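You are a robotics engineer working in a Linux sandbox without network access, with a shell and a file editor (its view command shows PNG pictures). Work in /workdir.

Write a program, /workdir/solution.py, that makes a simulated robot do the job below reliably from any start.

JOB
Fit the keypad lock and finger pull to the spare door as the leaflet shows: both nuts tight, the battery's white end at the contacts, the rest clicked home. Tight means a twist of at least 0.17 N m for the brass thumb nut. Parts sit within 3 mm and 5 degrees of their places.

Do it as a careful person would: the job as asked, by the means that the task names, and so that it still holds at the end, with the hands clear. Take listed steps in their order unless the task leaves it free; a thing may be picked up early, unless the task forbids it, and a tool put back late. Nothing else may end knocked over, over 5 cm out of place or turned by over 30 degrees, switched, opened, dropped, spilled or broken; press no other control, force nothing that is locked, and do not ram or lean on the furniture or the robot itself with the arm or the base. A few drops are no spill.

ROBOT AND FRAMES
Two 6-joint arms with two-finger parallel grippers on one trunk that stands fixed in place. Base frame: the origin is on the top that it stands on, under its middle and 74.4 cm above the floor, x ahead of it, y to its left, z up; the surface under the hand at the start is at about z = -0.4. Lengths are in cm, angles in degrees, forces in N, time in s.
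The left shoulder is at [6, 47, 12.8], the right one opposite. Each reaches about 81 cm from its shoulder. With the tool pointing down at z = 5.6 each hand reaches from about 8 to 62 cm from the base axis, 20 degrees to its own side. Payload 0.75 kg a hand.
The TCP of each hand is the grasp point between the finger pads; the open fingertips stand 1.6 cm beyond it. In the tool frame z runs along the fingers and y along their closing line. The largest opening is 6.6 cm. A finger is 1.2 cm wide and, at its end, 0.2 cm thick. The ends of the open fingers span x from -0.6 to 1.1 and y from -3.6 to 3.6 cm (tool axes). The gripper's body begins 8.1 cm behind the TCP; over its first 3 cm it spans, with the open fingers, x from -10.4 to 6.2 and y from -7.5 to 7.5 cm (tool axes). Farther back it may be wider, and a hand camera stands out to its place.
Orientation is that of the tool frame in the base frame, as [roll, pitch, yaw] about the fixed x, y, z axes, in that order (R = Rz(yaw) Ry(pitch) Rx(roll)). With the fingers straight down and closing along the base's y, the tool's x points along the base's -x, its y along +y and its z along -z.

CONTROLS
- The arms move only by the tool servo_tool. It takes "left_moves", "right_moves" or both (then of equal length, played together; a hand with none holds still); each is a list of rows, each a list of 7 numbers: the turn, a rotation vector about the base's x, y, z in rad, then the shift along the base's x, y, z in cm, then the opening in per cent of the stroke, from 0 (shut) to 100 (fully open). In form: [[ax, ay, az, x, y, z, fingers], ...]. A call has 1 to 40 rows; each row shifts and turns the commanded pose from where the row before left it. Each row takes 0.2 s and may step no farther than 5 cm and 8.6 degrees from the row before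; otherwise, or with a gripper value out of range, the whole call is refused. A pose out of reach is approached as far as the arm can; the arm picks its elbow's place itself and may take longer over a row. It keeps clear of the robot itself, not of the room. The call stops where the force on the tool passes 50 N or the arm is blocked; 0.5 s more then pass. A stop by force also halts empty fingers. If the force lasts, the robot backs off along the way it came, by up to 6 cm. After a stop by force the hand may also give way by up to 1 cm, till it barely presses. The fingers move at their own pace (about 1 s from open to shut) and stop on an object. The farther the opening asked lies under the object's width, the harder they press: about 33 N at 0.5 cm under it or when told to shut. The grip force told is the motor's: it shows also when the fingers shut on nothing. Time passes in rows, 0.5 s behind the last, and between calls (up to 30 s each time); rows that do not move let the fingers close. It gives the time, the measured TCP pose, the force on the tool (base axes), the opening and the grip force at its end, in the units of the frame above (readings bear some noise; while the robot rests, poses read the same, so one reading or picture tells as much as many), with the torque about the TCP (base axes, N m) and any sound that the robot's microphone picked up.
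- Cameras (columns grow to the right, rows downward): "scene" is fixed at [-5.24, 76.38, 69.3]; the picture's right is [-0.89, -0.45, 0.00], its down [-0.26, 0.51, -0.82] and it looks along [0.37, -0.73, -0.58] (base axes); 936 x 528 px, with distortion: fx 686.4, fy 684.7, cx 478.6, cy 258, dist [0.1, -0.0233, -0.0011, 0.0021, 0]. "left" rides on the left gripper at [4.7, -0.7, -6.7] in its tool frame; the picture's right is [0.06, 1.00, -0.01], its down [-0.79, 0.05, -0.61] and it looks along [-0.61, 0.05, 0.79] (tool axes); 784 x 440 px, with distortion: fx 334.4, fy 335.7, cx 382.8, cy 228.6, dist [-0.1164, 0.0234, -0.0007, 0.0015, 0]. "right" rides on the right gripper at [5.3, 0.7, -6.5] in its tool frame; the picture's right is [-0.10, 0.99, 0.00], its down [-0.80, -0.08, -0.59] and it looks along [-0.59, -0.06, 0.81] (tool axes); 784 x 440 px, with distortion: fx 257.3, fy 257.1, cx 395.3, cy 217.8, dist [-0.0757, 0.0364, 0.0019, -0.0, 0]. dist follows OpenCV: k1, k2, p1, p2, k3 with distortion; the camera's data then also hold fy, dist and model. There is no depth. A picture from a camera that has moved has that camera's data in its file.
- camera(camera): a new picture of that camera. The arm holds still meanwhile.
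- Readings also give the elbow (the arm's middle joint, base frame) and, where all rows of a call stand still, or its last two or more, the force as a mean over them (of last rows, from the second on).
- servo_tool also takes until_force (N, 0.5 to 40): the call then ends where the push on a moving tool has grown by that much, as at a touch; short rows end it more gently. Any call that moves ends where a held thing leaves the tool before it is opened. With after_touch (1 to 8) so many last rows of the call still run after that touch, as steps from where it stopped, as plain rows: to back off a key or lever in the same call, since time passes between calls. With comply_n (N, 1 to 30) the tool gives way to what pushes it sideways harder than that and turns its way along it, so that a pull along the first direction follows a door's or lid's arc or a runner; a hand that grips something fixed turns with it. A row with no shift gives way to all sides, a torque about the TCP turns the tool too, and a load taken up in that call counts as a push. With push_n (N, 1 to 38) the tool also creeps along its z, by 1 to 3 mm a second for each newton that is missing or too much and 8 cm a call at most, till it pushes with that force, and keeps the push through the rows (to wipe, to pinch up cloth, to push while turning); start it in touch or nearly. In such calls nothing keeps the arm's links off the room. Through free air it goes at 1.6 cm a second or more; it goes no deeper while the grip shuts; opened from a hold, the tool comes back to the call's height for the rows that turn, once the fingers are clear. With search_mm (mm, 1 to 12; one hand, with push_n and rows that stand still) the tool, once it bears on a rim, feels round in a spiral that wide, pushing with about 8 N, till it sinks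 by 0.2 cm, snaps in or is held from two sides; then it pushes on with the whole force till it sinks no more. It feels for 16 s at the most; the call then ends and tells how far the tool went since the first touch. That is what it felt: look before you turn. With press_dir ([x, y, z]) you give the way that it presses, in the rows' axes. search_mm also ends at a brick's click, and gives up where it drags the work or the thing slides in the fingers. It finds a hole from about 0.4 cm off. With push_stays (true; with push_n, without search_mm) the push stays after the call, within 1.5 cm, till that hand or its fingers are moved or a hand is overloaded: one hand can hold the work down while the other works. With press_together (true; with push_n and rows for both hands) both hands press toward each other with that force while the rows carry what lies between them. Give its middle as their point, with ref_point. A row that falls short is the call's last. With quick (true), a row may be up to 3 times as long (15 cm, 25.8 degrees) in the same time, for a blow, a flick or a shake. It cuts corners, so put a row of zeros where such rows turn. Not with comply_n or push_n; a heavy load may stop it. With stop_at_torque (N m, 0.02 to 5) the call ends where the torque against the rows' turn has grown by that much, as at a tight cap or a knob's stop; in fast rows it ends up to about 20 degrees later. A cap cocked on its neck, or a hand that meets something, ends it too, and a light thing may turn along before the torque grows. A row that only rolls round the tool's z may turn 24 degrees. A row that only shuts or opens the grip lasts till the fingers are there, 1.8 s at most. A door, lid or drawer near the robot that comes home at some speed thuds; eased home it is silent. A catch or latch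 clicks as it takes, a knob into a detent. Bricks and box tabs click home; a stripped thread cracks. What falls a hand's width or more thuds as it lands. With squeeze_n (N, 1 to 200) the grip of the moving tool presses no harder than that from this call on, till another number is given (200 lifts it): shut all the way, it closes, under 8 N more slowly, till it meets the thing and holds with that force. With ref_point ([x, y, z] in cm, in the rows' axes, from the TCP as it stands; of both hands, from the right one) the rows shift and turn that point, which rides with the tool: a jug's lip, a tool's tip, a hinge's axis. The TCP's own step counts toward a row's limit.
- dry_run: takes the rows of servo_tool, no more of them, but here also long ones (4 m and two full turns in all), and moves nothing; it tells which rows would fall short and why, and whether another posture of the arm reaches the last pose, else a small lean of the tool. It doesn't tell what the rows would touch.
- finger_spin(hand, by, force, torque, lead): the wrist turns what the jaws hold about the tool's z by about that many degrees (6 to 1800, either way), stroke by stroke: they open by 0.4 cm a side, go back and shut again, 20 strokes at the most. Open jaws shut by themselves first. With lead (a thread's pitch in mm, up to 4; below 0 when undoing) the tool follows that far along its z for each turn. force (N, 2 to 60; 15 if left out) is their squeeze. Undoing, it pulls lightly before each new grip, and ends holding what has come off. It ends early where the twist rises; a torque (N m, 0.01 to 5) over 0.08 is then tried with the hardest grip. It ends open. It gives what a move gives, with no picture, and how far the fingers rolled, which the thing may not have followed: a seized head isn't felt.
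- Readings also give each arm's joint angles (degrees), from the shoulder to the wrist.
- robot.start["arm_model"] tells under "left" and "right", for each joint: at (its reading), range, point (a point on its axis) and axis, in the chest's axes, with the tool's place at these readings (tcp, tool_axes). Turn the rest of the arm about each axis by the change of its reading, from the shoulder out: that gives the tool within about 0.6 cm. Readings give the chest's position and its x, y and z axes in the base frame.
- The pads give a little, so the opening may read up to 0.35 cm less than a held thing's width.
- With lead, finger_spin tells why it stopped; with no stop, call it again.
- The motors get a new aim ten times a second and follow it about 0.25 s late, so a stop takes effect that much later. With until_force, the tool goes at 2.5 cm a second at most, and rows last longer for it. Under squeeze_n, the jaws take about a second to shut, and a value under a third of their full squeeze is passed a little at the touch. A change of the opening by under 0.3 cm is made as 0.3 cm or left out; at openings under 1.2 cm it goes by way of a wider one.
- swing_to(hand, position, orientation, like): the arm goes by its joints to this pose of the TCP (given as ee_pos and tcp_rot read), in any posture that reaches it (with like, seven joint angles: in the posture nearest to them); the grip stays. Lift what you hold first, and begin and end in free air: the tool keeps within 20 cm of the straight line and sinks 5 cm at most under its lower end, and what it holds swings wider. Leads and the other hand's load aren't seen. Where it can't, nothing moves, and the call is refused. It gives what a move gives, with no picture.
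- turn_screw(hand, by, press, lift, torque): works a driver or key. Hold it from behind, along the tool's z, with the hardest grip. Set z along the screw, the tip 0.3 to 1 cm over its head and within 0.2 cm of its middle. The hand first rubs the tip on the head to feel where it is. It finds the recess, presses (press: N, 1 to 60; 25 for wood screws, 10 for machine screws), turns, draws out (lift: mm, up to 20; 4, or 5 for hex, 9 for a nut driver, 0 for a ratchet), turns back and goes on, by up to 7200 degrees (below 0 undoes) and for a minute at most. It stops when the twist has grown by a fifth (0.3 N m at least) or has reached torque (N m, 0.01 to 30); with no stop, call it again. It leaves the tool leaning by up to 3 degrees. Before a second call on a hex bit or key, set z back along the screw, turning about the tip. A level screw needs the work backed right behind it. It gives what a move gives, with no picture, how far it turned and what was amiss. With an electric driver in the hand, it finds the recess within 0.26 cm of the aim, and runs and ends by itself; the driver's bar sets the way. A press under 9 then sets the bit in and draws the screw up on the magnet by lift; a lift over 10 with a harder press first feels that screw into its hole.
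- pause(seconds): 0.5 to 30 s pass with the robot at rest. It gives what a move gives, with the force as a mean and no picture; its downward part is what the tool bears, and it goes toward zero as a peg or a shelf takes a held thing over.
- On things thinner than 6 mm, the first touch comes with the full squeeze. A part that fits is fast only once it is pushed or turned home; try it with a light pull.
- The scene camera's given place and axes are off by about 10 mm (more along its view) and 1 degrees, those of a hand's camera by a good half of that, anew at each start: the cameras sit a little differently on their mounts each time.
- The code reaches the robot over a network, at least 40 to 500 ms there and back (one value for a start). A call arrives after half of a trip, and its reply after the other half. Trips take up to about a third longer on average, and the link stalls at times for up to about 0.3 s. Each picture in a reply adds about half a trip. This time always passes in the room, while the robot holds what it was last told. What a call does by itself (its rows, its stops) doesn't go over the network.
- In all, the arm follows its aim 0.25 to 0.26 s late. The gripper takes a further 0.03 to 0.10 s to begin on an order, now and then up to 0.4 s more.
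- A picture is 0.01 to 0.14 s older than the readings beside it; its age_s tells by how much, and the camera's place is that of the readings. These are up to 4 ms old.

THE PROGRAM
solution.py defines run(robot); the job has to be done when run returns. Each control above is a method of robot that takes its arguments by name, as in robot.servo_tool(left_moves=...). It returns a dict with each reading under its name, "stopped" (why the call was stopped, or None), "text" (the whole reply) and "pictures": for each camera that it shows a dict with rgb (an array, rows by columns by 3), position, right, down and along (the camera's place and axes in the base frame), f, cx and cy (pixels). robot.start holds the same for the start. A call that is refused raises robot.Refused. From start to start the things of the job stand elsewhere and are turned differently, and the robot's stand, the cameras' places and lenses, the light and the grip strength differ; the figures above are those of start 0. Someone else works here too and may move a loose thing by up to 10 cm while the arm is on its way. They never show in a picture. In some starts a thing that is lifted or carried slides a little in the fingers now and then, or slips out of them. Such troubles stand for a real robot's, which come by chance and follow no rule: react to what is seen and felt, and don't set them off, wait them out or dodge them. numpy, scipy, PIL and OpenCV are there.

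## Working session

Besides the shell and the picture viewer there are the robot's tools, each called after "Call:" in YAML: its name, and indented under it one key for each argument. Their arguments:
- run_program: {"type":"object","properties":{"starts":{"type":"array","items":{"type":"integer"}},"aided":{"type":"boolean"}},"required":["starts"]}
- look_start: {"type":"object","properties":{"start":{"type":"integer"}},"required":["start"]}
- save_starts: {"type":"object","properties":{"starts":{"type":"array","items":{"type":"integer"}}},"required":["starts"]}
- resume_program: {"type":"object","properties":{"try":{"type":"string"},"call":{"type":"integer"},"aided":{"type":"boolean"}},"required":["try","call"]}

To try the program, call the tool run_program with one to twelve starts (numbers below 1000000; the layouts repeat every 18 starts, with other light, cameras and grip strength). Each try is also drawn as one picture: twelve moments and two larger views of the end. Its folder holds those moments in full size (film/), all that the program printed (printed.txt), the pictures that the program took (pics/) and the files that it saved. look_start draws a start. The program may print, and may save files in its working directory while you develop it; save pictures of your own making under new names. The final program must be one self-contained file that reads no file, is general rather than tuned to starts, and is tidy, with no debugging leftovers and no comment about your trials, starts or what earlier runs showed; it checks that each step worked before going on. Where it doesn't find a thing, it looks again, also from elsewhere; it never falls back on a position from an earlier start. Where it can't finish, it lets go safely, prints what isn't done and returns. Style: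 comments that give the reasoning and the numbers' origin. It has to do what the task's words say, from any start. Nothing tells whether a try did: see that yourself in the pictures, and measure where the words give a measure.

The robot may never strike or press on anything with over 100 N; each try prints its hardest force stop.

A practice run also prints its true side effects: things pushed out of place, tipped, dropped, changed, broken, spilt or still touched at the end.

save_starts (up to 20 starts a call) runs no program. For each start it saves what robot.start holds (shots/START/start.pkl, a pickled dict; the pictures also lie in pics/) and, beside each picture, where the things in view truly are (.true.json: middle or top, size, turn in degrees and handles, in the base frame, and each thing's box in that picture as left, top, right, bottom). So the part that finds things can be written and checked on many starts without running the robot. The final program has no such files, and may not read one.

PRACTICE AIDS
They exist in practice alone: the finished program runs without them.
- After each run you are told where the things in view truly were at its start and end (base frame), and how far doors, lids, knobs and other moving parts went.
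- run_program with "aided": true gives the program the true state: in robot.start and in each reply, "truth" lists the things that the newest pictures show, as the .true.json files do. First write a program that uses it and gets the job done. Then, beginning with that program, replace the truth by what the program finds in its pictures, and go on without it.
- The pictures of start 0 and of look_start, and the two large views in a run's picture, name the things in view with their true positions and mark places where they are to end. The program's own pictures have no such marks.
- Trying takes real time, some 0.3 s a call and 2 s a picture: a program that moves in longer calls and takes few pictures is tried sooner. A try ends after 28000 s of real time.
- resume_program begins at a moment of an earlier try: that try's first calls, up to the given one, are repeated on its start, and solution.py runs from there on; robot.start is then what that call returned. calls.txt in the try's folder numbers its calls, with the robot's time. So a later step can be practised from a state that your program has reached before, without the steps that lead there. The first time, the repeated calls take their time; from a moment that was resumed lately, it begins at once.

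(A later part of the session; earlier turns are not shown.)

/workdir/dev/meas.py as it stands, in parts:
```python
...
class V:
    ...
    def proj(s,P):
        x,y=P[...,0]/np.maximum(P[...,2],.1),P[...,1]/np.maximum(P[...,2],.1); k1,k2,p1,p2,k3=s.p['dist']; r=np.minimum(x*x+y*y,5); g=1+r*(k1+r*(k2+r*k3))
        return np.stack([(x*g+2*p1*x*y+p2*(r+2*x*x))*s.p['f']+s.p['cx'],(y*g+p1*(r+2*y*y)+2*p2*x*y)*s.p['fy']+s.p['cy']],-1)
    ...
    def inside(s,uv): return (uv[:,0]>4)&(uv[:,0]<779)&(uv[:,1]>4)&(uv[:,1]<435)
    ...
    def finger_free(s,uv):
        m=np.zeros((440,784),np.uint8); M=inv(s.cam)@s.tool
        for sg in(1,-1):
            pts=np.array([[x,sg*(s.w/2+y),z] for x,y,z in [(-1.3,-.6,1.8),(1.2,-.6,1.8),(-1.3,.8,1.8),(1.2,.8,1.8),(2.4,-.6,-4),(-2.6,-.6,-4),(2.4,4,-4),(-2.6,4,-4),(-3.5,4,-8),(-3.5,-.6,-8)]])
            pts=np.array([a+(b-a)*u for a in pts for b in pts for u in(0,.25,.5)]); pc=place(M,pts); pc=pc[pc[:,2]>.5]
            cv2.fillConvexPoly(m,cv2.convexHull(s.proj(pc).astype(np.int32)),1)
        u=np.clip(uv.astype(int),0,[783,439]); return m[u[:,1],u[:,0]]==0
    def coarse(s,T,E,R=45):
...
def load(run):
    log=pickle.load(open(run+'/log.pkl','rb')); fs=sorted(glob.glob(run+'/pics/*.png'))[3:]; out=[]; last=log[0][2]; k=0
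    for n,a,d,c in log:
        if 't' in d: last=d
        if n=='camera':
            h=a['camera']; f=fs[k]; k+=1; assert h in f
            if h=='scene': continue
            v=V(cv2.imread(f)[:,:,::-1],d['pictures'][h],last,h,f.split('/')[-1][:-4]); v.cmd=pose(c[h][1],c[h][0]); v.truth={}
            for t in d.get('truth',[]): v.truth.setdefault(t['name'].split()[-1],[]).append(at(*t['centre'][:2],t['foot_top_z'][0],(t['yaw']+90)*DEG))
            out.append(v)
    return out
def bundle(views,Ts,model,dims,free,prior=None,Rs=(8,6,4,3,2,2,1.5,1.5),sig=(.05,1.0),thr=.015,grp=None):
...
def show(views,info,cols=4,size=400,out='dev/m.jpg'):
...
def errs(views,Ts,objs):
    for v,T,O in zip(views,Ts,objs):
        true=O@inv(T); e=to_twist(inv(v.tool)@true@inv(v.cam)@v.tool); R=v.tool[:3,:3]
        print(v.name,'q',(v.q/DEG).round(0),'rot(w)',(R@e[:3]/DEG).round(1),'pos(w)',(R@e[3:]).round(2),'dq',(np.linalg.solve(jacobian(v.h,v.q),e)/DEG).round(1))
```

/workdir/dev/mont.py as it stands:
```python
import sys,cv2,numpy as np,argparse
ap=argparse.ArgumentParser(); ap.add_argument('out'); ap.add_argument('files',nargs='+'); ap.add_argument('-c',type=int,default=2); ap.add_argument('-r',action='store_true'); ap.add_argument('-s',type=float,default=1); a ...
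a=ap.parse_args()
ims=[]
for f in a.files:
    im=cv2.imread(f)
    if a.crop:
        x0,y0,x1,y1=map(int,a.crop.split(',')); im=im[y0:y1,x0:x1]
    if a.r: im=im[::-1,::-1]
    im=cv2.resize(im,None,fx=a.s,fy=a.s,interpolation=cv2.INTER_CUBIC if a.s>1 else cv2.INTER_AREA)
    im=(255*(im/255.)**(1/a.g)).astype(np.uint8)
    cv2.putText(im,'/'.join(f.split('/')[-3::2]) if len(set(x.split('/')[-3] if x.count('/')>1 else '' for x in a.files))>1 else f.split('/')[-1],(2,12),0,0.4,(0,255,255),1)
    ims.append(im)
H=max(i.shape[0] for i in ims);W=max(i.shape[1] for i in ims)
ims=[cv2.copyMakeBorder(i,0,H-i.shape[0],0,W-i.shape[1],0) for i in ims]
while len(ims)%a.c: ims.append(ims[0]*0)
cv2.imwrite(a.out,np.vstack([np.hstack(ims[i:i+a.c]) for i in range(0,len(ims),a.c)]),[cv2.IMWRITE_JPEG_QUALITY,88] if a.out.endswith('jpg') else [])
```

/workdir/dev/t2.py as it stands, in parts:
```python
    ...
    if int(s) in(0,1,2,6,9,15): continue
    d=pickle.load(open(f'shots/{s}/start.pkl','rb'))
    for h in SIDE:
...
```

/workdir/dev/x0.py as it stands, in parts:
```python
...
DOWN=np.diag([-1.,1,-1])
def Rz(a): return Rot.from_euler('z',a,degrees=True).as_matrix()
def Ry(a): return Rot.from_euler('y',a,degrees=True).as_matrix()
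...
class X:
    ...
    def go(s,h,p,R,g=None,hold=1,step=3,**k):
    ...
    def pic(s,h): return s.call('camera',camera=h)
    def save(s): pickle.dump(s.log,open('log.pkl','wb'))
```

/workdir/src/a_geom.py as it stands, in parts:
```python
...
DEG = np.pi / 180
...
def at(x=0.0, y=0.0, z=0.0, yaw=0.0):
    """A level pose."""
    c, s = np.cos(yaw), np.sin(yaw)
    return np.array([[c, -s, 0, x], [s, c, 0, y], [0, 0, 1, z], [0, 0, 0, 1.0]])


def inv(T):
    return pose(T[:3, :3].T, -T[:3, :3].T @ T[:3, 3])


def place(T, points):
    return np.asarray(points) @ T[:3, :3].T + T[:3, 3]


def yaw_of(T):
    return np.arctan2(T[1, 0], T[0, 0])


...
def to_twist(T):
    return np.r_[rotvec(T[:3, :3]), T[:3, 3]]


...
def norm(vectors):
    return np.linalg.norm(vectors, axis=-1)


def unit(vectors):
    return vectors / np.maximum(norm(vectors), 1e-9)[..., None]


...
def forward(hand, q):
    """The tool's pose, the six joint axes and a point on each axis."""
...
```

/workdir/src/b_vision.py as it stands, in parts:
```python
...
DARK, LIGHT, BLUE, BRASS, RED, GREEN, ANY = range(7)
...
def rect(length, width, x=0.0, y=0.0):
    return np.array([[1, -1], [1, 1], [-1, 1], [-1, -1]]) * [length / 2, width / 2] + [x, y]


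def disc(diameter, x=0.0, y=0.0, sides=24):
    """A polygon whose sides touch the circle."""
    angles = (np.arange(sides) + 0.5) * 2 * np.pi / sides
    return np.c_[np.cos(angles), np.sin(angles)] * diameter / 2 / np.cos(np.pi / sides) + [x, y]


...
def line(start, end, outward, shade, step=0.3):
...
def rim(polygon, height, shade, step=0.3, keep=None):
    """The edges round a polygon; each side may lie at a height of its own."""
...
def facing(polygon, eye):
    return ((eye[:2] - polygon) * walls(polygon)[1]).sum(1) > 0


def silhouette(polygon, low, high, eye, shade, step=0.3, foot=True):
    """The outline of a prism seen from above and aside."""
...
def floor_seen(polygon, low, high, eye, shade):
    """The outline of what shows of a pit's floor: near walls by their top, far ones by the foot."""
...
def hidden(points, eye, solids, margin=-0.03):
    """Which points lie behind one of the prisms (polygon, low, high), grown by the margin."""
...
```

View /workdir/dev/m.jpg

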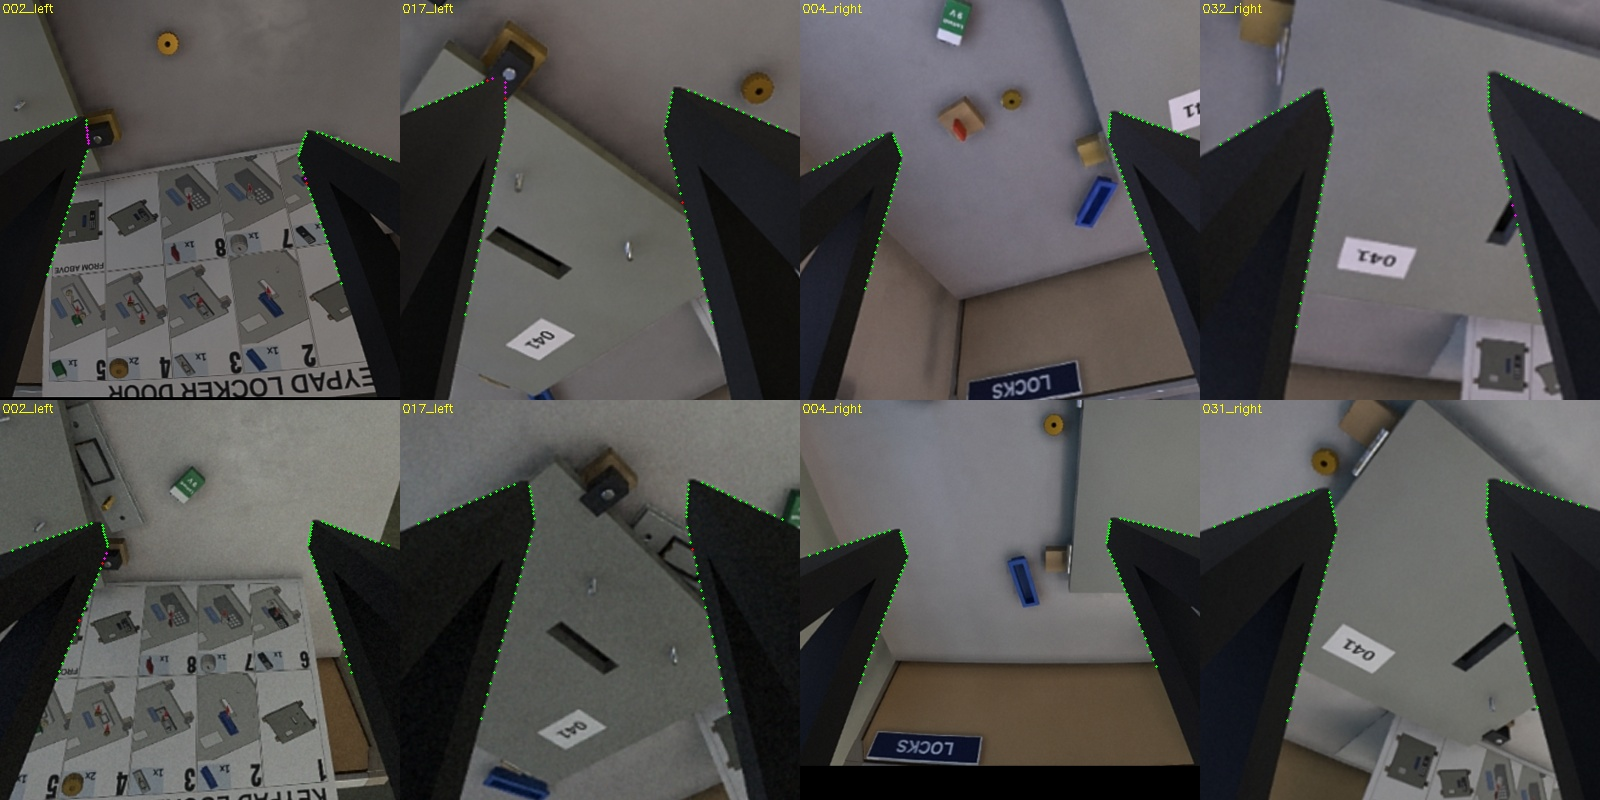

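```bash
cd /workdir; cat >> dev/meas.py <<'E'
def m_finger(d,eye,v):
    o=[]
    for s in(1,-1):
        f=lambda x,y,z:[x,s*(v.w/2+y),z]
        o+=[line(f(d['xa'],d['y0'],d['za']),f(d['xb'],d['y1'],d['zb']),[0,-s,1],DARK,.12),line(f(d['xa'],d['y0'],d['za']),f(d['xc'],d['yc'],-2.5),[-1,-s,0],DARK,.2),line(f(d['xb'],d['yb'],d['zb']),f(d['xd'],d['yd'],-1.0),[1,0,0],DARK,.2)]
    return np.vstack(o)
D_finger=dict(xa=-0.002,xb=0.977,y0=-0.011,y1=-0.001,za=1.453,zb=1.466,xc=-1.458,yc=0.396,yb=0.172,xd=1.461,yd=1.271)
def mount(A,h):
    vs=[v for v in A if v.h==h and v.w>6][::3][:4]+[v for v in A if v.h==h and 1<v.w<6][:3]
    return bundle(vs,[inv(vs[0].cam)@vs[0].tool],m_finger,D_finger,[],prior='finger',Rs=(50,40,30,30,20,20,12,12,8,8,4,3,2,2),sig=(.01,.5),grp=[0]*len(vs),thr=.04)[1][0]
D_cover=dict(kl=1.425,kw=1.224,k0=1.273,px=1.862,py=1.561,kz=3.045,H=2.9,hd=1.38,hx=-3.466,L=17.4,W=5.533)
D_plate=dict(fl=5.576,fw=3.364,fx=1.826,il=4.977,iw=2.766,t=1.0,ft=1.57,sw=.692,sx=-3.42,st=4.35,hd=.75,h1=6.62,h2=-6.62,L=16.8,W=5.04,f=.2)
def ray(v,uv):
    p=v.p; x=cv2.undistortPointsIter(np.array([[uv]],float),np.array([[p['f'],0,p['cx']],[0,p['fy'],p['cy']],[0,0,1]]),p['dist'],None,None,(3,40,1e-6))[0,0]; return unit(np.r_[x,1])
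def tri(obs):
    H=0;b=0
    for v,uv in obs:
        d=v.C[:3,:3]@ray(v,uv); P=np.eye(3)-np.outer(d,d); H=H+P; b=b+P@v.C[:3,3]
    return np.linalg.solve(H,b)
def onz(v,uv,z):
    d=v.C[:3,:3]@ray(v,uv); return v.C[:3,3]+d*(z-v.C[2,3])/d[2]
E
cat > dev/t3.py <<'E'
exec(open('dev/meas.py').read())
from scipy.optimize import least_squares
A=load('runs/005_start4'); M=mount(A,'left'); print(inv(M)[:3,3])
obs=[]
for v in A[:27]: v.cam=v.tool@inv(M)
for name,vs,m,D in [('cover',A[8:14],m_cover,D_cover),('plate',A[:8],m_plate,D_plate)]:
    Ts=[]
    for v in vs:
        c=[]
        for dy in(-2,0,2):
            T=M@inv(forward('left',v.q+np.array([0,1.5,0,-1.2,-3.4,0])*DEG)[0])@v.truth[name][0]@at(yaw=dy*DEG); c.append(v.coarse(T,m(D,inv(T)[:3,3],v)))
        Ts.append(max(c,key=lambda a:a[1])[0])
    d,Ts,info=bundle(vs,Ts,m,D,[],Rs=(8,8,6,4,3,2,2,1.5))
    errs(vs,Ts,[v.truth[name][0] for v in vs]); obs+=[(v,v.truth[name][0]@inv(T)@M) for v,T in zip(vs,Ts)]
r=least_squares(lambda x:np.concatenate([to_twist(inv(forward('left',v.q+x*DEG)[0])@T)*[15,15,15,1,1,1] for v,T in obs]),np.zeros(6)); print(r.x,r.fun.reshape(-1,6).std(0))
N={v.name[:3]:v for v in A}
for v in A[:27]: v.C=forward('left',v.q+r.x*DEG)[0]@inv(M)
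a,b,c=N['060'],N['068'],N['070']
P={'s0':tri([(a,(260,60)),(b,(247,255)),(c,(273,249))]),'s1':tri([(a,(271,214)),(b,(436,254)),(c,(430,252))]),'s2':tri([(a,(236,214)),(b,(434,296)),(c,(426,273))]),'s3':tri([(a,(220,60)),(b,(251,297)),(c,(282,271))]),'nb':tri([(a,(368,10)),(b,(192,120))]),'nt':tri([(a,(369,24)),(b,(161,117))]),'fb':tri([(a,(368,241)),(b,(484,123))]),'ft':tri([(a,(369,253)),(b,(503,117))])}
z=np.mean([P['s%d'%i][2] for i in range(4)]); ctr=np.mean([P['s%d'%i] for i in range(4)],0); ax=P['s1']+P['s2']-P['s0']-P['s3']; Dr=at(*ctr,np.arctan2(ax[1],ax[0])); print(ctr,yaw_of(Dr)/DEG)
for k,(v,uv) in dict(corner=(a,(443,376)),edge=(a,(472,0)),bolt=(a,(473,328)),cl0=(a,(441,311)),cl2=(a,(487,338)),l0=(c,(452,321)),l1=(c,(515,321)),l2=(c,(497,355)),l3=(c,(441,354)),l0b=(b,(473,394)),l1b=(b,(548,389)),nearc=(N['019'],(675,162)),boltn=(N['007'],(287,409))).items(): P[k]=onz(v,uv,z+(.4 if k[:2] in('bo','cl') else 0))
for k in P: print(k,place(inv(Dr),P[k]).round(2))
L=[]
for n in('058','073','075'):
    v=N[n]; g=np.mgrid[25:-25:-.08,22:-30:-.08]; pts=np.stack([g[0],g[1],g[0]*0],-1); uv=v.proj(place(inv(v.C)@Dr,pts)).astype(np.float32); im=cv2.remap(v.rgb[:,:,::-1].copy(),uv,None,1)
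    for x in range(-25,26,5):
        for y in range(-30,21,5): cv2.circle(im,(int((22-y)/.08),int((25-x)/.08)),2,(0,0,255),-1)
    L.append(im)
cv2.imwrite('dev/m.jpg',np.hstack(L))
E
python3 dev/t3.py
```

```text
med|r| [0.08 0.06 0.08 0.06]
[ 3.793  0.078 -5.896]
med|r| [0.08 0.36 0.1  0.12 0.15 0.11]
028_left q [  5.  -9. 127. -14.  74. -49.] rot(w) [ 0.1 -0.8 -1.3] pos(w) [ 0.22  0.13 -0.11] dq [ 0.  -0.2  0.4 -0.6 -1.2 -0.8]
030_left q [ -1.  -0. 124.  -4.  74. -14.] rot(w) [-0.9 -1.1 -1.2] pos(w) [ 1.06 -1.3  -0.21] dq [ 2.1  1.2 -1.3  1.1 -1.   0.4]
033_left q [-11.   4. 119.   6.  75.  16.] rot(w) [ 1.  -1.3 -0.9] pos(w) [ 1.34  1.1  -0.29] dq [-0.8  1.9 -2.2 -1.3 -1.  -1.2]
035_left q [  9. -25. 150. -16.  42.  49.] rot(w) [ 0.3 -1.2 -1.7] pos(w) [ 0.14 -0.05  0.12] dq [ 0.2 -0.8  0.6 -0.6 -1.2 -1. ]
038_left q [-16.  -6. 131.  16.  66.  51.] rot(w) [ 1.3 -1.  -0.7] pos(w) [-0.17  0.34 -0.3 ] dq [-0.  -0.6  1.  -1.  -1.6 -0.6]
040_left q [-18. -14. 139.  21.  53.  90.] rot(w) [ 1.5 -0.7 -0.7] pos(w) [-0.24  0.34 -0.24] dq [-0.  -0.7  1.  -1.1 -1.4 -0.5]
med|r| [0.14 0.19 0.11 0.18 0.14 0.14 0.18 0.17]
005_left q [103. -33. 143.  -1.  69.  85.] rot(w) [-1.2 -1.3 -1.3] pos(w) [-0.15 -0.6  -0.09] dq [ 1.9  0.8 -0.3 -1.7 -1.4  1.2]
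007_left q [101. -28. 149.  -1.  59.  82.] rot(w) [-1.1 -1.1 -1.3] pos(w) [-0.11 -0.57 -0.14] dq [ 1.5  0.8 -0.2 -1.5 -1.5  1. ]
010_left q [ 99. -29. 149.   0.  61.  35.] rot(w) [-1.3 -0.8 -1.4] pos(w) [-0.11 -0.56 -0.1 ] dq [ 1.3  0.5 -0.1 -1.2 -1.6  0.4]
012_left q [100. -22. 144.   1.  59.  -9.] rot(w) [-1.7 -0.8 -1.5] pos(w) [-0.23 -0.52 -0.12] dq [ 1.5  0.2  0.1 -1.3 -1.8  0.7]
014_left q [ 98. -31. 153.   1.  59. -11.] rot(w) [-0.3 -0.8 -1.5] pos(w) [-0.16 -0.59 -0.04] dq [ 1.5  1.5 -0.8 -1.  -0.9  0.5]
017_left q [ 90. -47. 163.   8.  48. -24.] rot(w) [-1.9 -1.  -1.1] pos(w) [-0.14 -0.45 -0.1 ] dq [ 2.3 -0.1  0.6 -1.4 -2.6  1.5]
019_left q [111. -19. 141. -11.  72. -37.] rot(w) [-1.2 -0.7 -1.5] pos(w) [-0.35 -0.62 -0.23] dq [ 1.6  1.  -0.3 -1.2 -1.4  1. ]
022_left q [118. -27. 147. -18.  65. -71.] rot(w) [-1.3 -0.7 -1.8] pos(w) [-0.53 -0.55 -0.11] dq [ 2.1  1.  -0.2 -1.5 -1.2  1.6]
[ 0.652  0.392 -0.046 -0.835 -1.543 -0.228] [0.121 0.136 0.043 0.394 0.403 0.148]
[30.988  6.855  2.781] 5.067989516824241
s0 [-4.66  1.15  0.07]
s1 [ 4.66  1.18 -0.05]
s2 [ 4.69 -1.18 -0.13]
s3 [-4.68 -1.15  0.1 ]
nb [-8.68  7.58 -3.43]
nt [-5.57  7.43  3.9 ]
fb [5.89 7.45 1.57]
ft [5.85 7.52 3.75]
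corner [17.59 13.4   0.  ]
edge [-8.41 13.41  0.  ]
bolt [12.93 15.21  0.4 ]
cl0 [11.43 12.69  0.4 ]
cl2 [13.85 16.41  0.4 ]
l0 [ 7.76 -8.05  0.  ]
l1 [13.02 -7.94  0.  ]
l2 [ 13.8  -15.89   0.  ]
l3 [  7.98 -15.71   0.  ]
l0b [ 7.39 -7.57  0.  ]
l1b [12.11 -7.53  0.  ]
nearc [-18.74  14.83   0.  ]
boltn [-12.94  14.77   0.4 ]
```

View /workdir/dev/m.jpg

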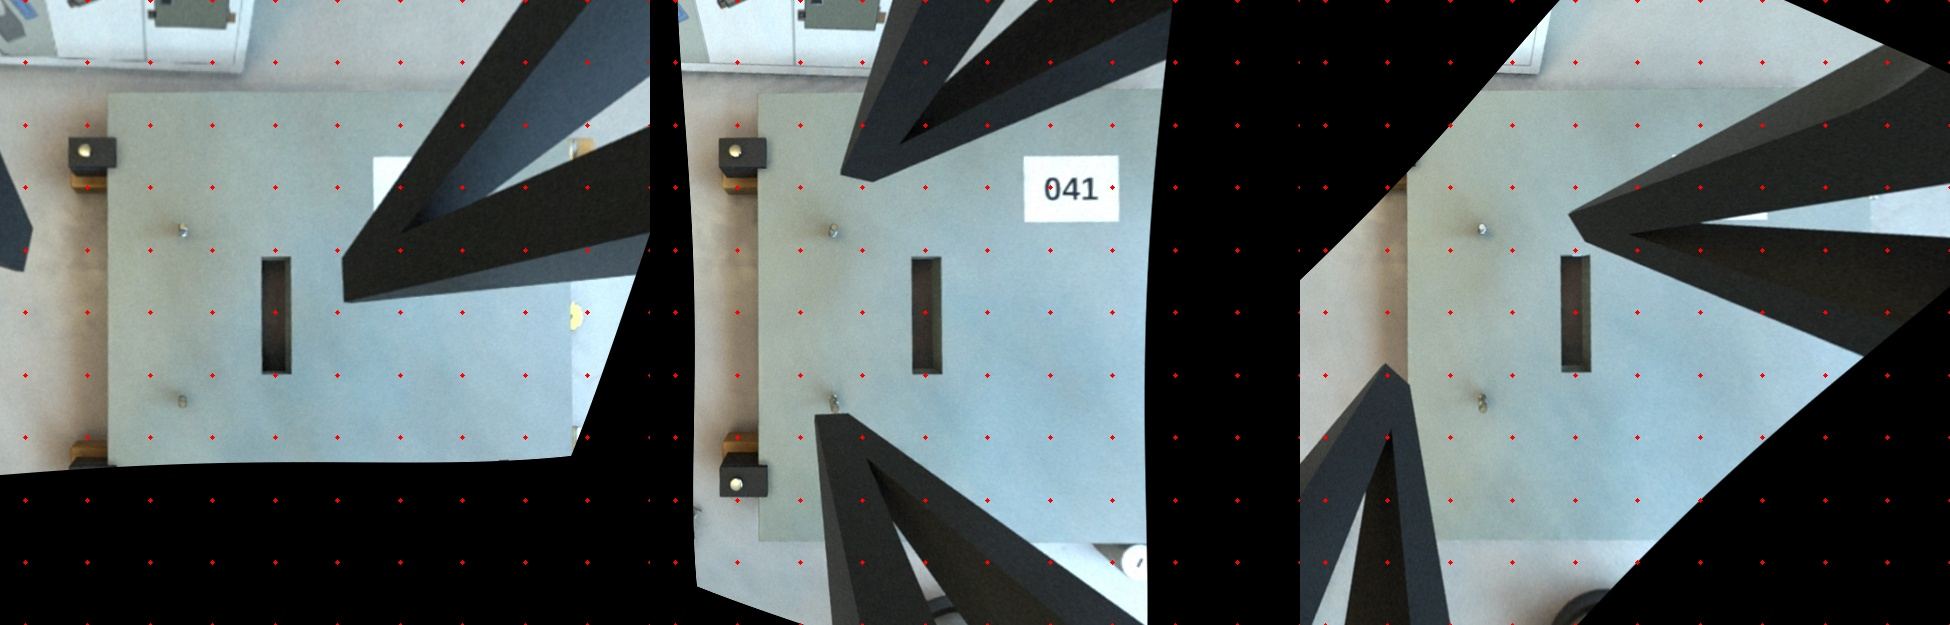

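```bash
cd /workdir; cat > dev/t4.py <<'E'
exec(open('dev/meas.py').read())
import json,io,contextlib
L=[]
for s in range(18):
    d=pickle.load(open(f'shots/{s}/start.pkl','rb')); tr=json.load(open(f'shots/{s}/pics/000_scene.true.json'))['things']; z=tr[0]['foot_top_z'][0]+3.9
    g=np.mgrid[65:5:-.2,32:-36:-.2]; pts=np.stack([g[0],g[1],g[0]*0+z],-1); out=np.zeros(g[0].shape+(3,),np.uint8)
    for h in('right','left'):
        v=V(d['pictures'][h]['rgb'],d['pictures'][h],d,h,'')
        with contextlib.redirect_stdout(io.StringIO()): v.cam=v.tool@inv(mount([v],h))
        uv=v.proj(place(inv(v.cam),pts)).astype(np.float32); im=cv2.remap(v.rgb[:,:,::-1].copy(),uv,None,1); u=uv.reshape(-1,2); ok=(v.inside(u)&v.finger_free(u)).reshape(g[0].shape); out[ok]=im[ok]
    px=lambda x,y:(int((32-y)*5),int((65-x)*5))
    for sg in(1,-1): cv2.circle(out,px(6,47*sg),58*5,(0,255,0),1)
    for x in range(10,61,10):
        for y in range(-30,31,10): cv2.circle(out,px(x,y),2 if y==0 else 1,(0,0,255),-1)
    cv2.putText(out,str(s),(2,14),0,.5,(0,255,255)); L.append(out)
cv2.imwrite('dev/m.jpg',np.vstack([np.hstack(L[i:i+6]) for i in(0,6,12)]))
E
python3 dev/t4.py
```

```text
(no output)
```

View /workdir/dev/m.jpg

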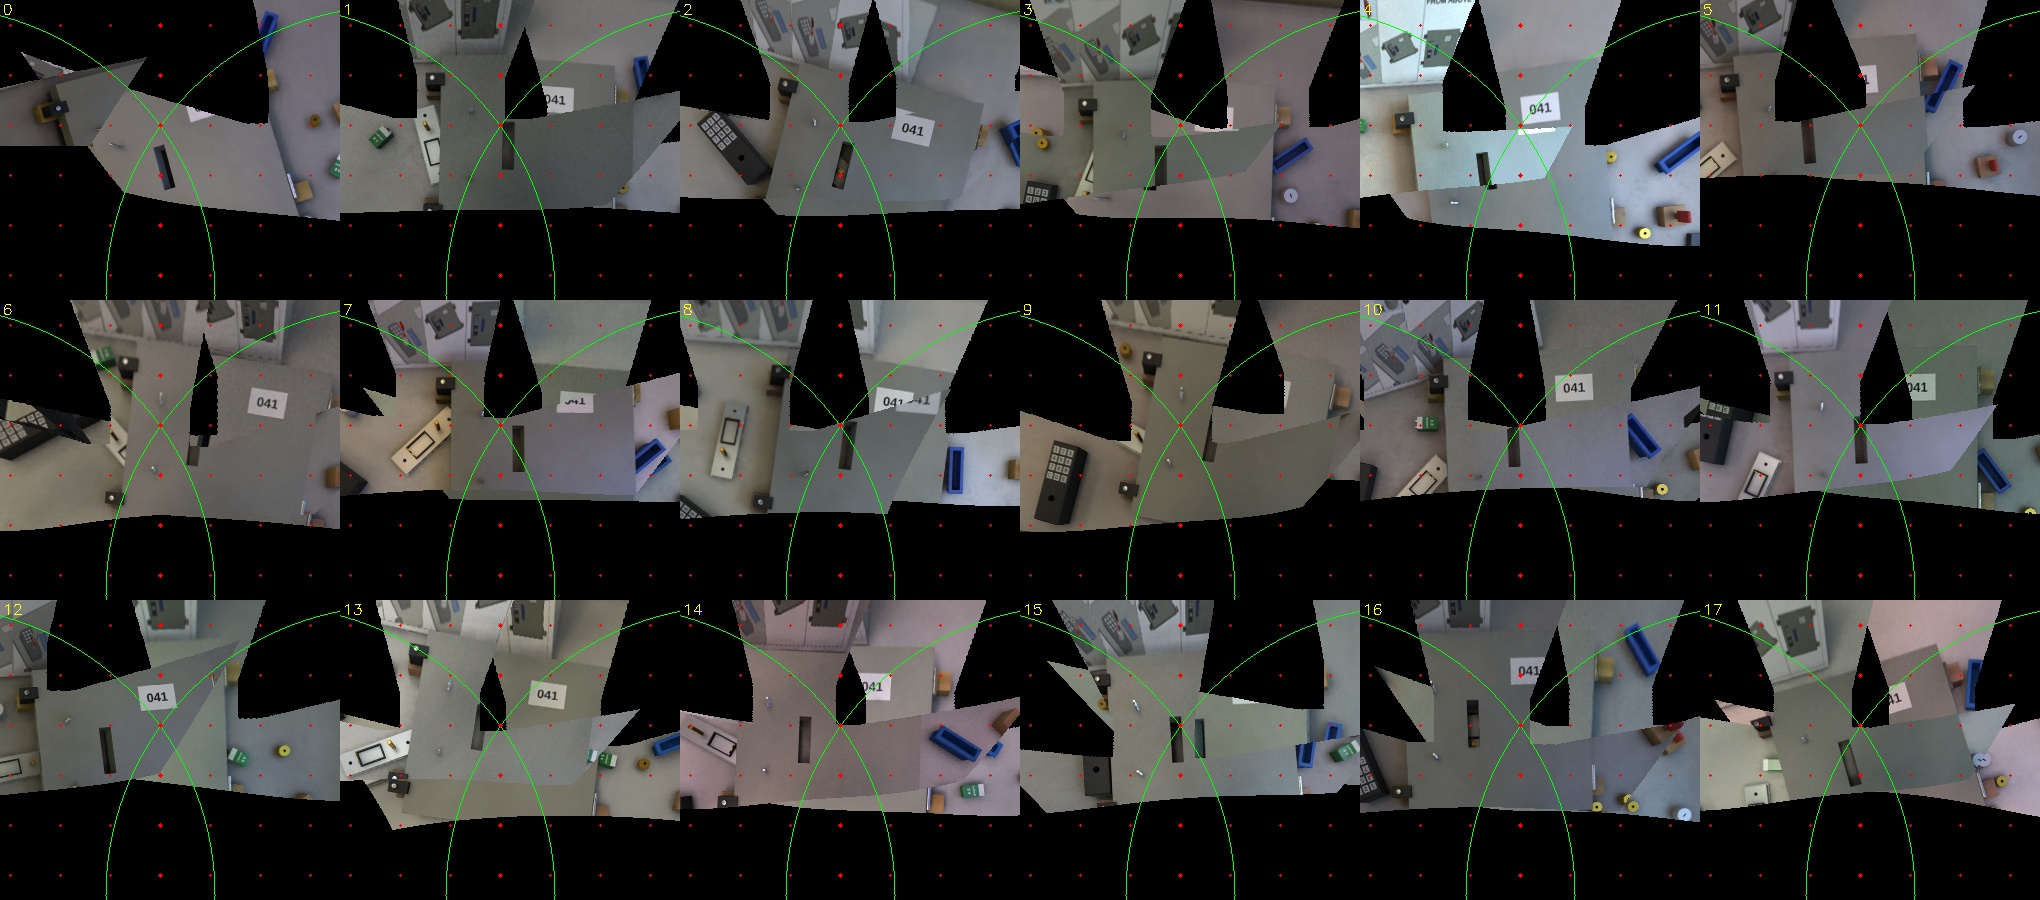

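```bash
cd /workdir
cat dev/x0.py - > solution.py <<'E'
def run(robot):
    x=X(robot)
    try:
        x.go('right',[25,-30,28],DOWN)
        c=np.array(x.T['plate'][0]['centre']); 
        def around(h,c,views):
            for yaw,tilt,d,back in views:
                R=Rz(yaw)@Ry(-tilt)@DOWN
                x.go(h,np.array(c)-R[:,2]*d+R[:,0]*back,R); x.pic(h)
        around('left',c+[0,0,4],[(0,0,14,0),(0,0,7,-1),(-90,0,8,-5),(-90,0,8,0),(-90,20,12,4),(-45,20,12,4)])
        around('left',c+[-4,17,4],[(-90,30,6,0),(-90,55,2,0),(-90,65,1,0)])
    finally: x.save()
E
```

```text
(no output)
```

Call:
run_program:
  starts: [2,16,6]
  aided: true

```text
start 2: the program ran to its end; ended at 18 s after 19 calls; force stops 0; side effects: none; picture: runs/008_start2/film.png
truly, at the start (base frame, cm): lock plate middle [34.3, 3.2, 1.7], turned -45.0 degrees; blue finger pull middle [38.6, -36.8, 0.5], turned -64.0 degrees; brass thumb nut middle [6.8, -15.1, 0.2], turned -98.0 degrees; brass thumb nut middle [10.3, -22.0, 0.2], turned 147.0 degrees; green block battery middle [22.0, -36.9, 0.4], turned 81.0 degrees; keypad cover middle [36.5, 23.8, 1.1], turned -47.0 degrees; silver lock knob middle [52.6, 23.1, 0.8], turned 144.0 degrees; red master key middle [12.1, -34.8, 2.2], turned 63.0 degrees; keypad lock leaflet middle [64.9, 5.2, 13.2], turned -107.0 degrees; key stand middle [12.1, -34.8, 0.4], turned -117.0 degrees
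truly, at the end (base frame, cm): lock plate middle [34.3, 3.2, 1.7], turned -45.0 degrees; blue finger pull middle [38.6, -36.8, 0.5], turned -64.0 degrees; brass thumb nut middle [6.8, -15.1, 0.2], turned -98.0 degrees; brass thumb nut middle [10.3, -22.0, 0.2], turned 147.0 degrees; green block battery middle [22.0, -36.9, 0.4], turned 81.0 degrees; keypad cover middle [36.5, 23.8, 1.1], turned -47.0 degrees; silver lock knob middle [52.6, 23.1, 0.8], turned 144.0 degrees; red master key middle [12.1, -34.8, 2.2], turned 63.0 degrees; key stand middle [12.1, -34.8, 0.4], turned -117.0 degrees; keypad lock leaflet middle [64.9, 5.2, 13.2], turned -107.0 degrees

start 16: the program ran to its end; ended at 21 s after 19 calls; force stops 0; side effects: none; picture: runs/008_start16/film.png
truly, at the start (base frame, cm): lock plate middle [39.1, 8.9, 2.0], turned -90.0 degrees; blue finger pull middle [57.4, -24.6, 0.8], turned -56.0 degrees; brass thumb nut middle [22.4, -17.3, 0.5], turned 133.0 degrees; brass thumb nut middle [23.8, -24.5, 0.5], turned -62.0 degrees; green block battery middle [49.4, 32.7, 0.7], turned 123.0 degrees; keypad cover middle [34.2, 33.5, 1.4], turned 110.0 degrees; silver lock knob middle [22.6, -35.3, 1.1], turned -129.0 degrees; red master key middle [38.7, -32.0, 2.5], turned 125.0 degrees; key stand middle [38.7, -32.0, 0.7], turned -55.0 degrees
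truly, at the end (base frame, cm): lock plate middle [39.1, 8.9, 2.0], turned -90.0 degrees; blue finger pull middle [57.4, -24.6, 0.8], turned -56.0 degrees; brass thumb nut middle [22.4, -17.3, 0.5], turned 133.0 degrees; brass thumb nut middle [23.8, -24.5, 0.5], turned -62.0 degrees; green block battery middle [49.4, 32.7, 0.7], turned 123.0 degrees; keypad cover middle [34.2, 33.5, 1.4], turned 110.0 degrees; silver lock knob middle [22.6, -35.3, 1.1], turned -129.0 degrees; red master key middle [38.7, -32.0, 2.5], turned 125.0 degrees; key stand middle [38.7, -32.0, 0.7], turned -55.0 degrees; keypad lock leaflet middle [67.0, 25.3, 12.7], turned -90.0 degrees

start 6: the program ran to its end; ended at 22 s after 19 calls; force stops 0; side effects: none; picture: runs/008_start6/film.png
truly, at the start (base frame, cm): lock plate middle [35.5, 7.6, 1.5], turned 130.0 degrees; blue finger pull middle [35.5, -50.4, 0.3], turned -7.0 degrees; brass thumb nut middle [4.6, -18.4, 0.0], turned 93.0 degrees; brass thumb nut middle [15.5, -29.5, 0.0], turned 38.0 degrees; green block battery middle [55.1, 12.1, 0.2], turned 16.0 degrees; keypad cover middle [40.5, 27.6, 0.9], turned 26.0 degrees; silver lock knob middle [20.0, -45.3, 0.6], turned -48.0 degrees; red master key middle [28.8, -40.3, 2.0], turned 90.0 degrees; key stand middle [28.8, -40.3, 0.2], turned -90.0 degrees; keypad lock leaflet middle [67.8, -2.3, 12.8], turned -100.0 degrees
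truly, at the end (base frame, cm): lock plate middle [35.5, 7.6, 1.5], turned 130.0 degrees; blue finger pull middle [35.5, -50.4, 0.3], turned -7.0 degrees; brass thumb nut middle [4.6, -18.4, 0.0], turned 93.0 degrees; brass thumb nut middle [15.5, -29.5, 0.0], turned 38.0 degrees; green block battery middle [55.1, 12.1, 0.2], turned 16.0 degrees; keypad cover middle [40.5, 27.6, 0.9], turned 26.0 degrees; silver lock knob middle [20.0, -45.3, 0.6], turned -48.0 degrees; red master key middle [28.8, -40.3, 2.0], turned 90.0 degrees; key stand middle [28.8, -40.3, 0.2], turned -90.0 degrees; keypad lock leaflet middle [67.8, -2.3, 12.8], turned -100.0 degrees
```

```bash
cd /workdir; F=""; for s in 2 16 6; do P=($(ls runs/008_start$s/pics/*.png | tail -n +4)); F="$F ${P[1]} ${P[4]} ${P[8]}"; done; python3 dev/mont.py dev/m.jpg $F -c 3 --crop 100,0,700,330 -g 1.4
```

```text
(no output)
```

View /workdir/dev/m.jpg

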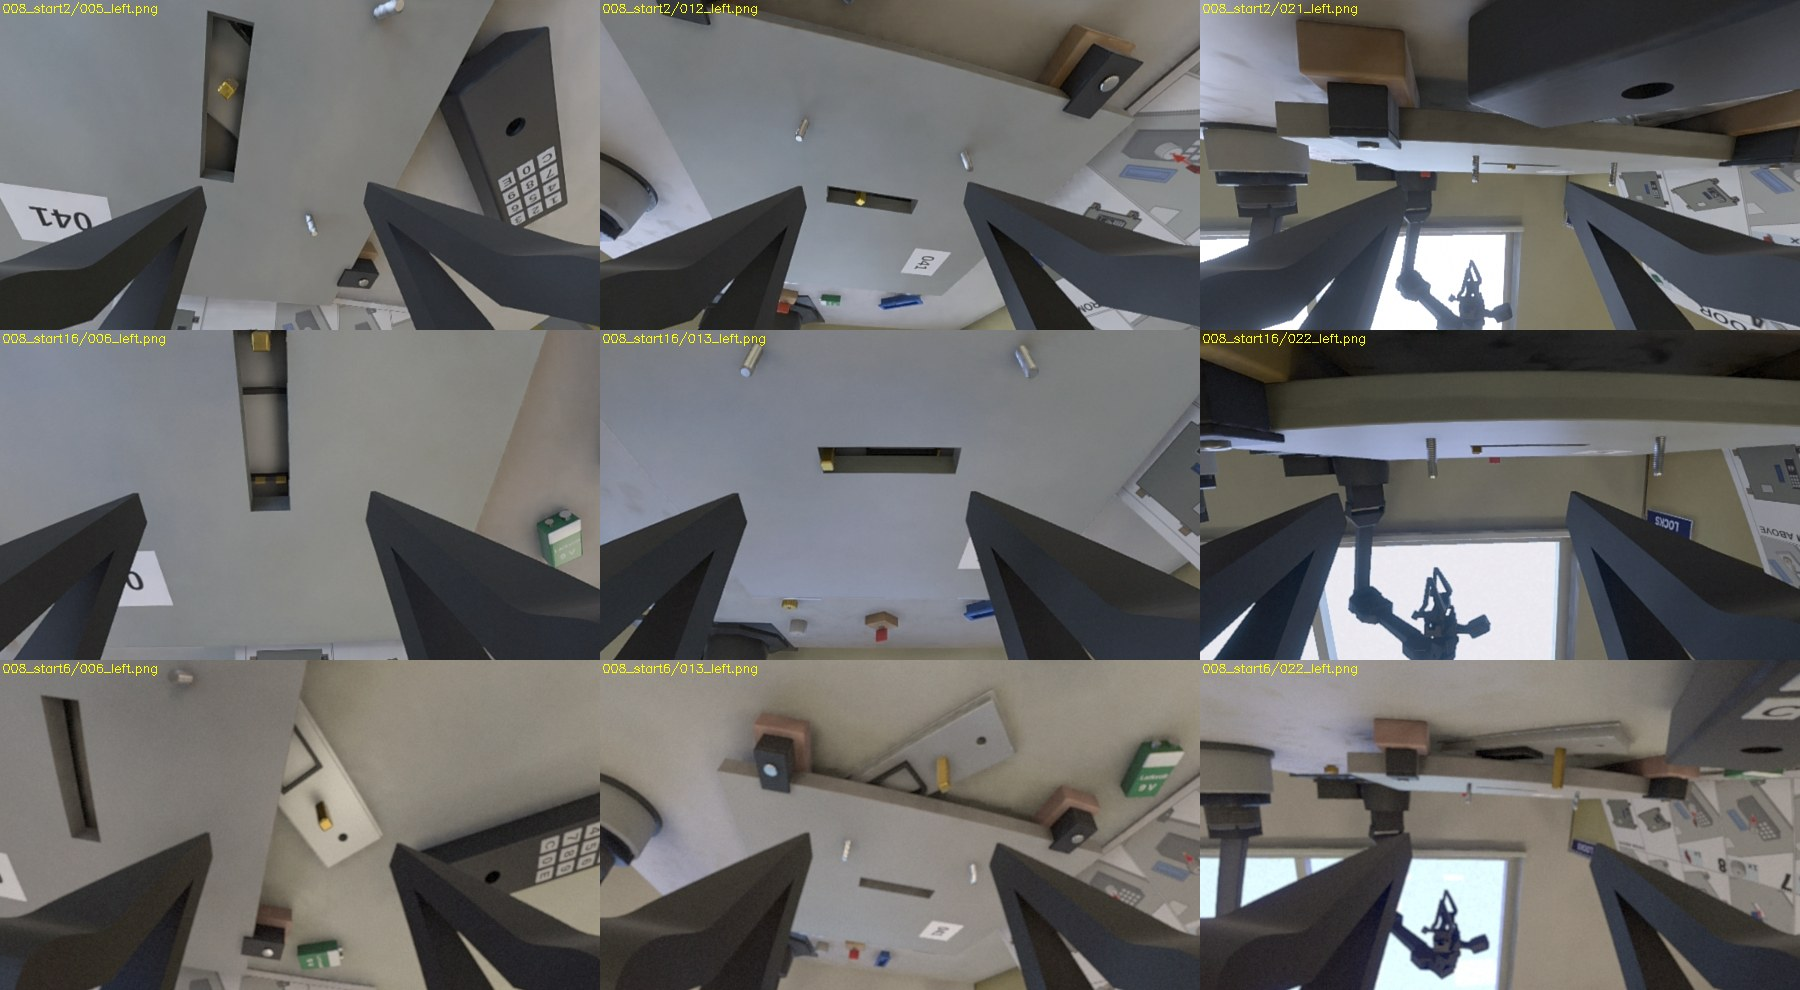

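```bash
cd /workdir
cat >> dev/meas.py <<'E'
def m_door(d,eye,v):
    sl=rect(d['sl'],d['sw']); o=np.array([[d['x1'],d['y0']],[d['x1'],d['y1']],[d['x0'],d['y1']],[d['x0'],d['y0']]])
    cl=[(rect(d['cl'],d['cw'],x,d['cy']),0,d['ct']) for x in(d['c0'],d['c1'])]; bl=[(rect(d['cl'],2.9,x,d['cy']+.45),-1.6,0) for x in(d['c0'],d['c1'])]
    E=np.vstack([rim(sl,0,DARK,.4),rim(rect(d['ll'],d['lw'],d['lx'],d['ly']),0,LIGHT,.5),rim(o,0,ANY,1.2)]+[rim(c[0],d['ct'],DARK,.5,~facing(c[0],eye)) for c in cl])
    if norm(eye)<24: E=np.vstack([E]+[silhouette(disc(d['td'],x,d['ty'],12),0,d['th'],eye,ANY) for x in(d['t0'],d['t1'])])
    f=floor_seen(sl,-d['T'],0,eye,DARK); E=np.vstack([E,f[f[:,2]<-.1],rim(o,-d['T'],ANY,1.5,facing(o*1.3,eye))])
    return E[~hidden(E[:,:3],eye,cl+bl)]
D_door=dict(sl=9.2,sw=2.2,x0=-18,x1=18,y0=-23.7,y1=13.4,cl=2.4,cw=3.8,c0=-13,c1=13,cy=14.5,ct=.4,ll=5.2,lw=7.5,lx=10,ly=-11.5,td=.6,t0=-6.6,t1=6.6,ty=7.4,th=2.0,T=1.6)
E
cat > dev/t5.py <<'E'
exec(open('dev/meas.py').read())
import sys,io,contextlib
G={'005_start4':(31,6.9,5),'007_start0':(31.5,-1,15),'007_start1':(36,-1.5,-1),'007_start6':(36.5,-7,-8),'007_start9':(37.5,-6.5,-10),'007_start15':(37.5,0,0)}
VV=[];I=[]
for run,(x,y,a) in G.items():
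    A=load('runs/'+run); vs=[];Ts=[]
    if '005' in run: A=A[19:27]
    with contextlib.redirect_stdout(io.StringIO()):
        M={h:mount(A,h) for h in {v.h for v in A}}
        for v in A:
            v.cam=v.tool@inv(M[v.h]); O=at(x,y,v.truth['plate'][0][2,3]+3.9,a*DEG); c=[]
            uv=v.proj(place(inv(v.cam)@O,[[0,0,0.]]))
            if not(v.inside(uv)&v.finger_free(uv))[0]: continue
            for dy in(-6,-4,-2,0,2,4,6):
                T=inv(v.cam)@O@at(yaw=dy*DEG); c.append(v.coarse(T,m_door(D_door,inv(T)[:3,3],v),35))
            Ts.append(max(c,key=lambda a:a[1])[0]); vs.append(v)
        d,Ts,info=bundle(vs,Ts,m_door,D_door,[],Rs=(8,8,8,6,6,4))
    print(run); d,Ts,info=bundle(vs,Ts,m_door,D_door,[k for k in D_door if k not in('ly',) and ('005' in run or k[0]!='t')],Rs=(6,6,4,3,2,2,1.5),thr=.008)
    VV+=vs[1:3:2]+vs[-2:-1];I+=info[1:3:2]+info[-2:-1]
show(VV,I)
E
python3 dev/t5.py | sed 's/(0\.[0-9]*)//g'
```

```text
005_start4
sl=9.380 sw=2.360 x0=-17.970 x1=17.864 y0=-23.551 y1=13.425 cl=2.315 cw=3.681 c0=-12.925 c1=12.905 cy=14.576 ct=0.502 ll=5.216 lw=7.464 lx=9.967 td=0.377 t0=-6.655 t1=6.620 ty=7.349 th=1.840 T=1.756
med|r| [0.09 0.28 0.18 0.09 0.11]
007_start0
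sl=9.399 sw=2.349 x0=-18.076 x1=18.241 y0=-23.647 y1=13.356 cl=2.477 cw=3.800(1.000) c0=-13.000(1.000) c1=13.155 cy=14.500(1.000) ct=0.773 ll=5.330 lw=7.535 lx=10.158 T=1.796
med|r| [0.11 0.27 0.31 0.18 0.12 0.35]
007_start1
sl=9.325 sw=2.338 x0=-17.925 x1=17.919 y0=-23.447 y1=13.483 cl=2.404 cw=3.800 c0=-12.981 c1=12.967 cy=14.603 ct=0.355 ll=5.212 lw=7.419 lx=9.978 T=1.774
med|r| [0.09 0.06 0.1  0.07 0.09 0.07 0.08 0.07 0.08 0.07]
007_start6
sl=9.323 sw=2.302 x0=-18.031 x1=17.887 y0=-23.464 y1=13.509 cl=2.356 cw=4.079 c0=-13.007 c1=12.918 cy=14.802 ct=0.390 ll=5.244 lw=7.469 lx=10.000 T=1.733
med|r| [0.15 0.12 0.1  0.16 0.13 0.11 0.48 0.09]
007_start9
sl=9.346 sw=2.313 x0=-18.089 x1=17.898 y0=-23.607 y1=13.486 cl=2.388 cw=3.803 c0=-12.982 c1=12.958 cy=14.611 ct=0.354 ll=5.225 lw=7.428 lx=10.015 T=1.784
med|r| [0.08 0.15 0.09 0.11 0.09 0.12 0.18]
007_start15
sl=9.314 sw=2.333 x0=-17.948 x1=17.924 y0=-23.498 y1=13.442 cl=2.380 cw=3.752 c0=-12.980 c1=12.941 cy=14.546 ct=0.381 ll=5.228 lw=7.439 lx=10.009 T=1.774
med|r| [0.07 0.08 0.08 0.14 0.07 0.09 0.08]
```

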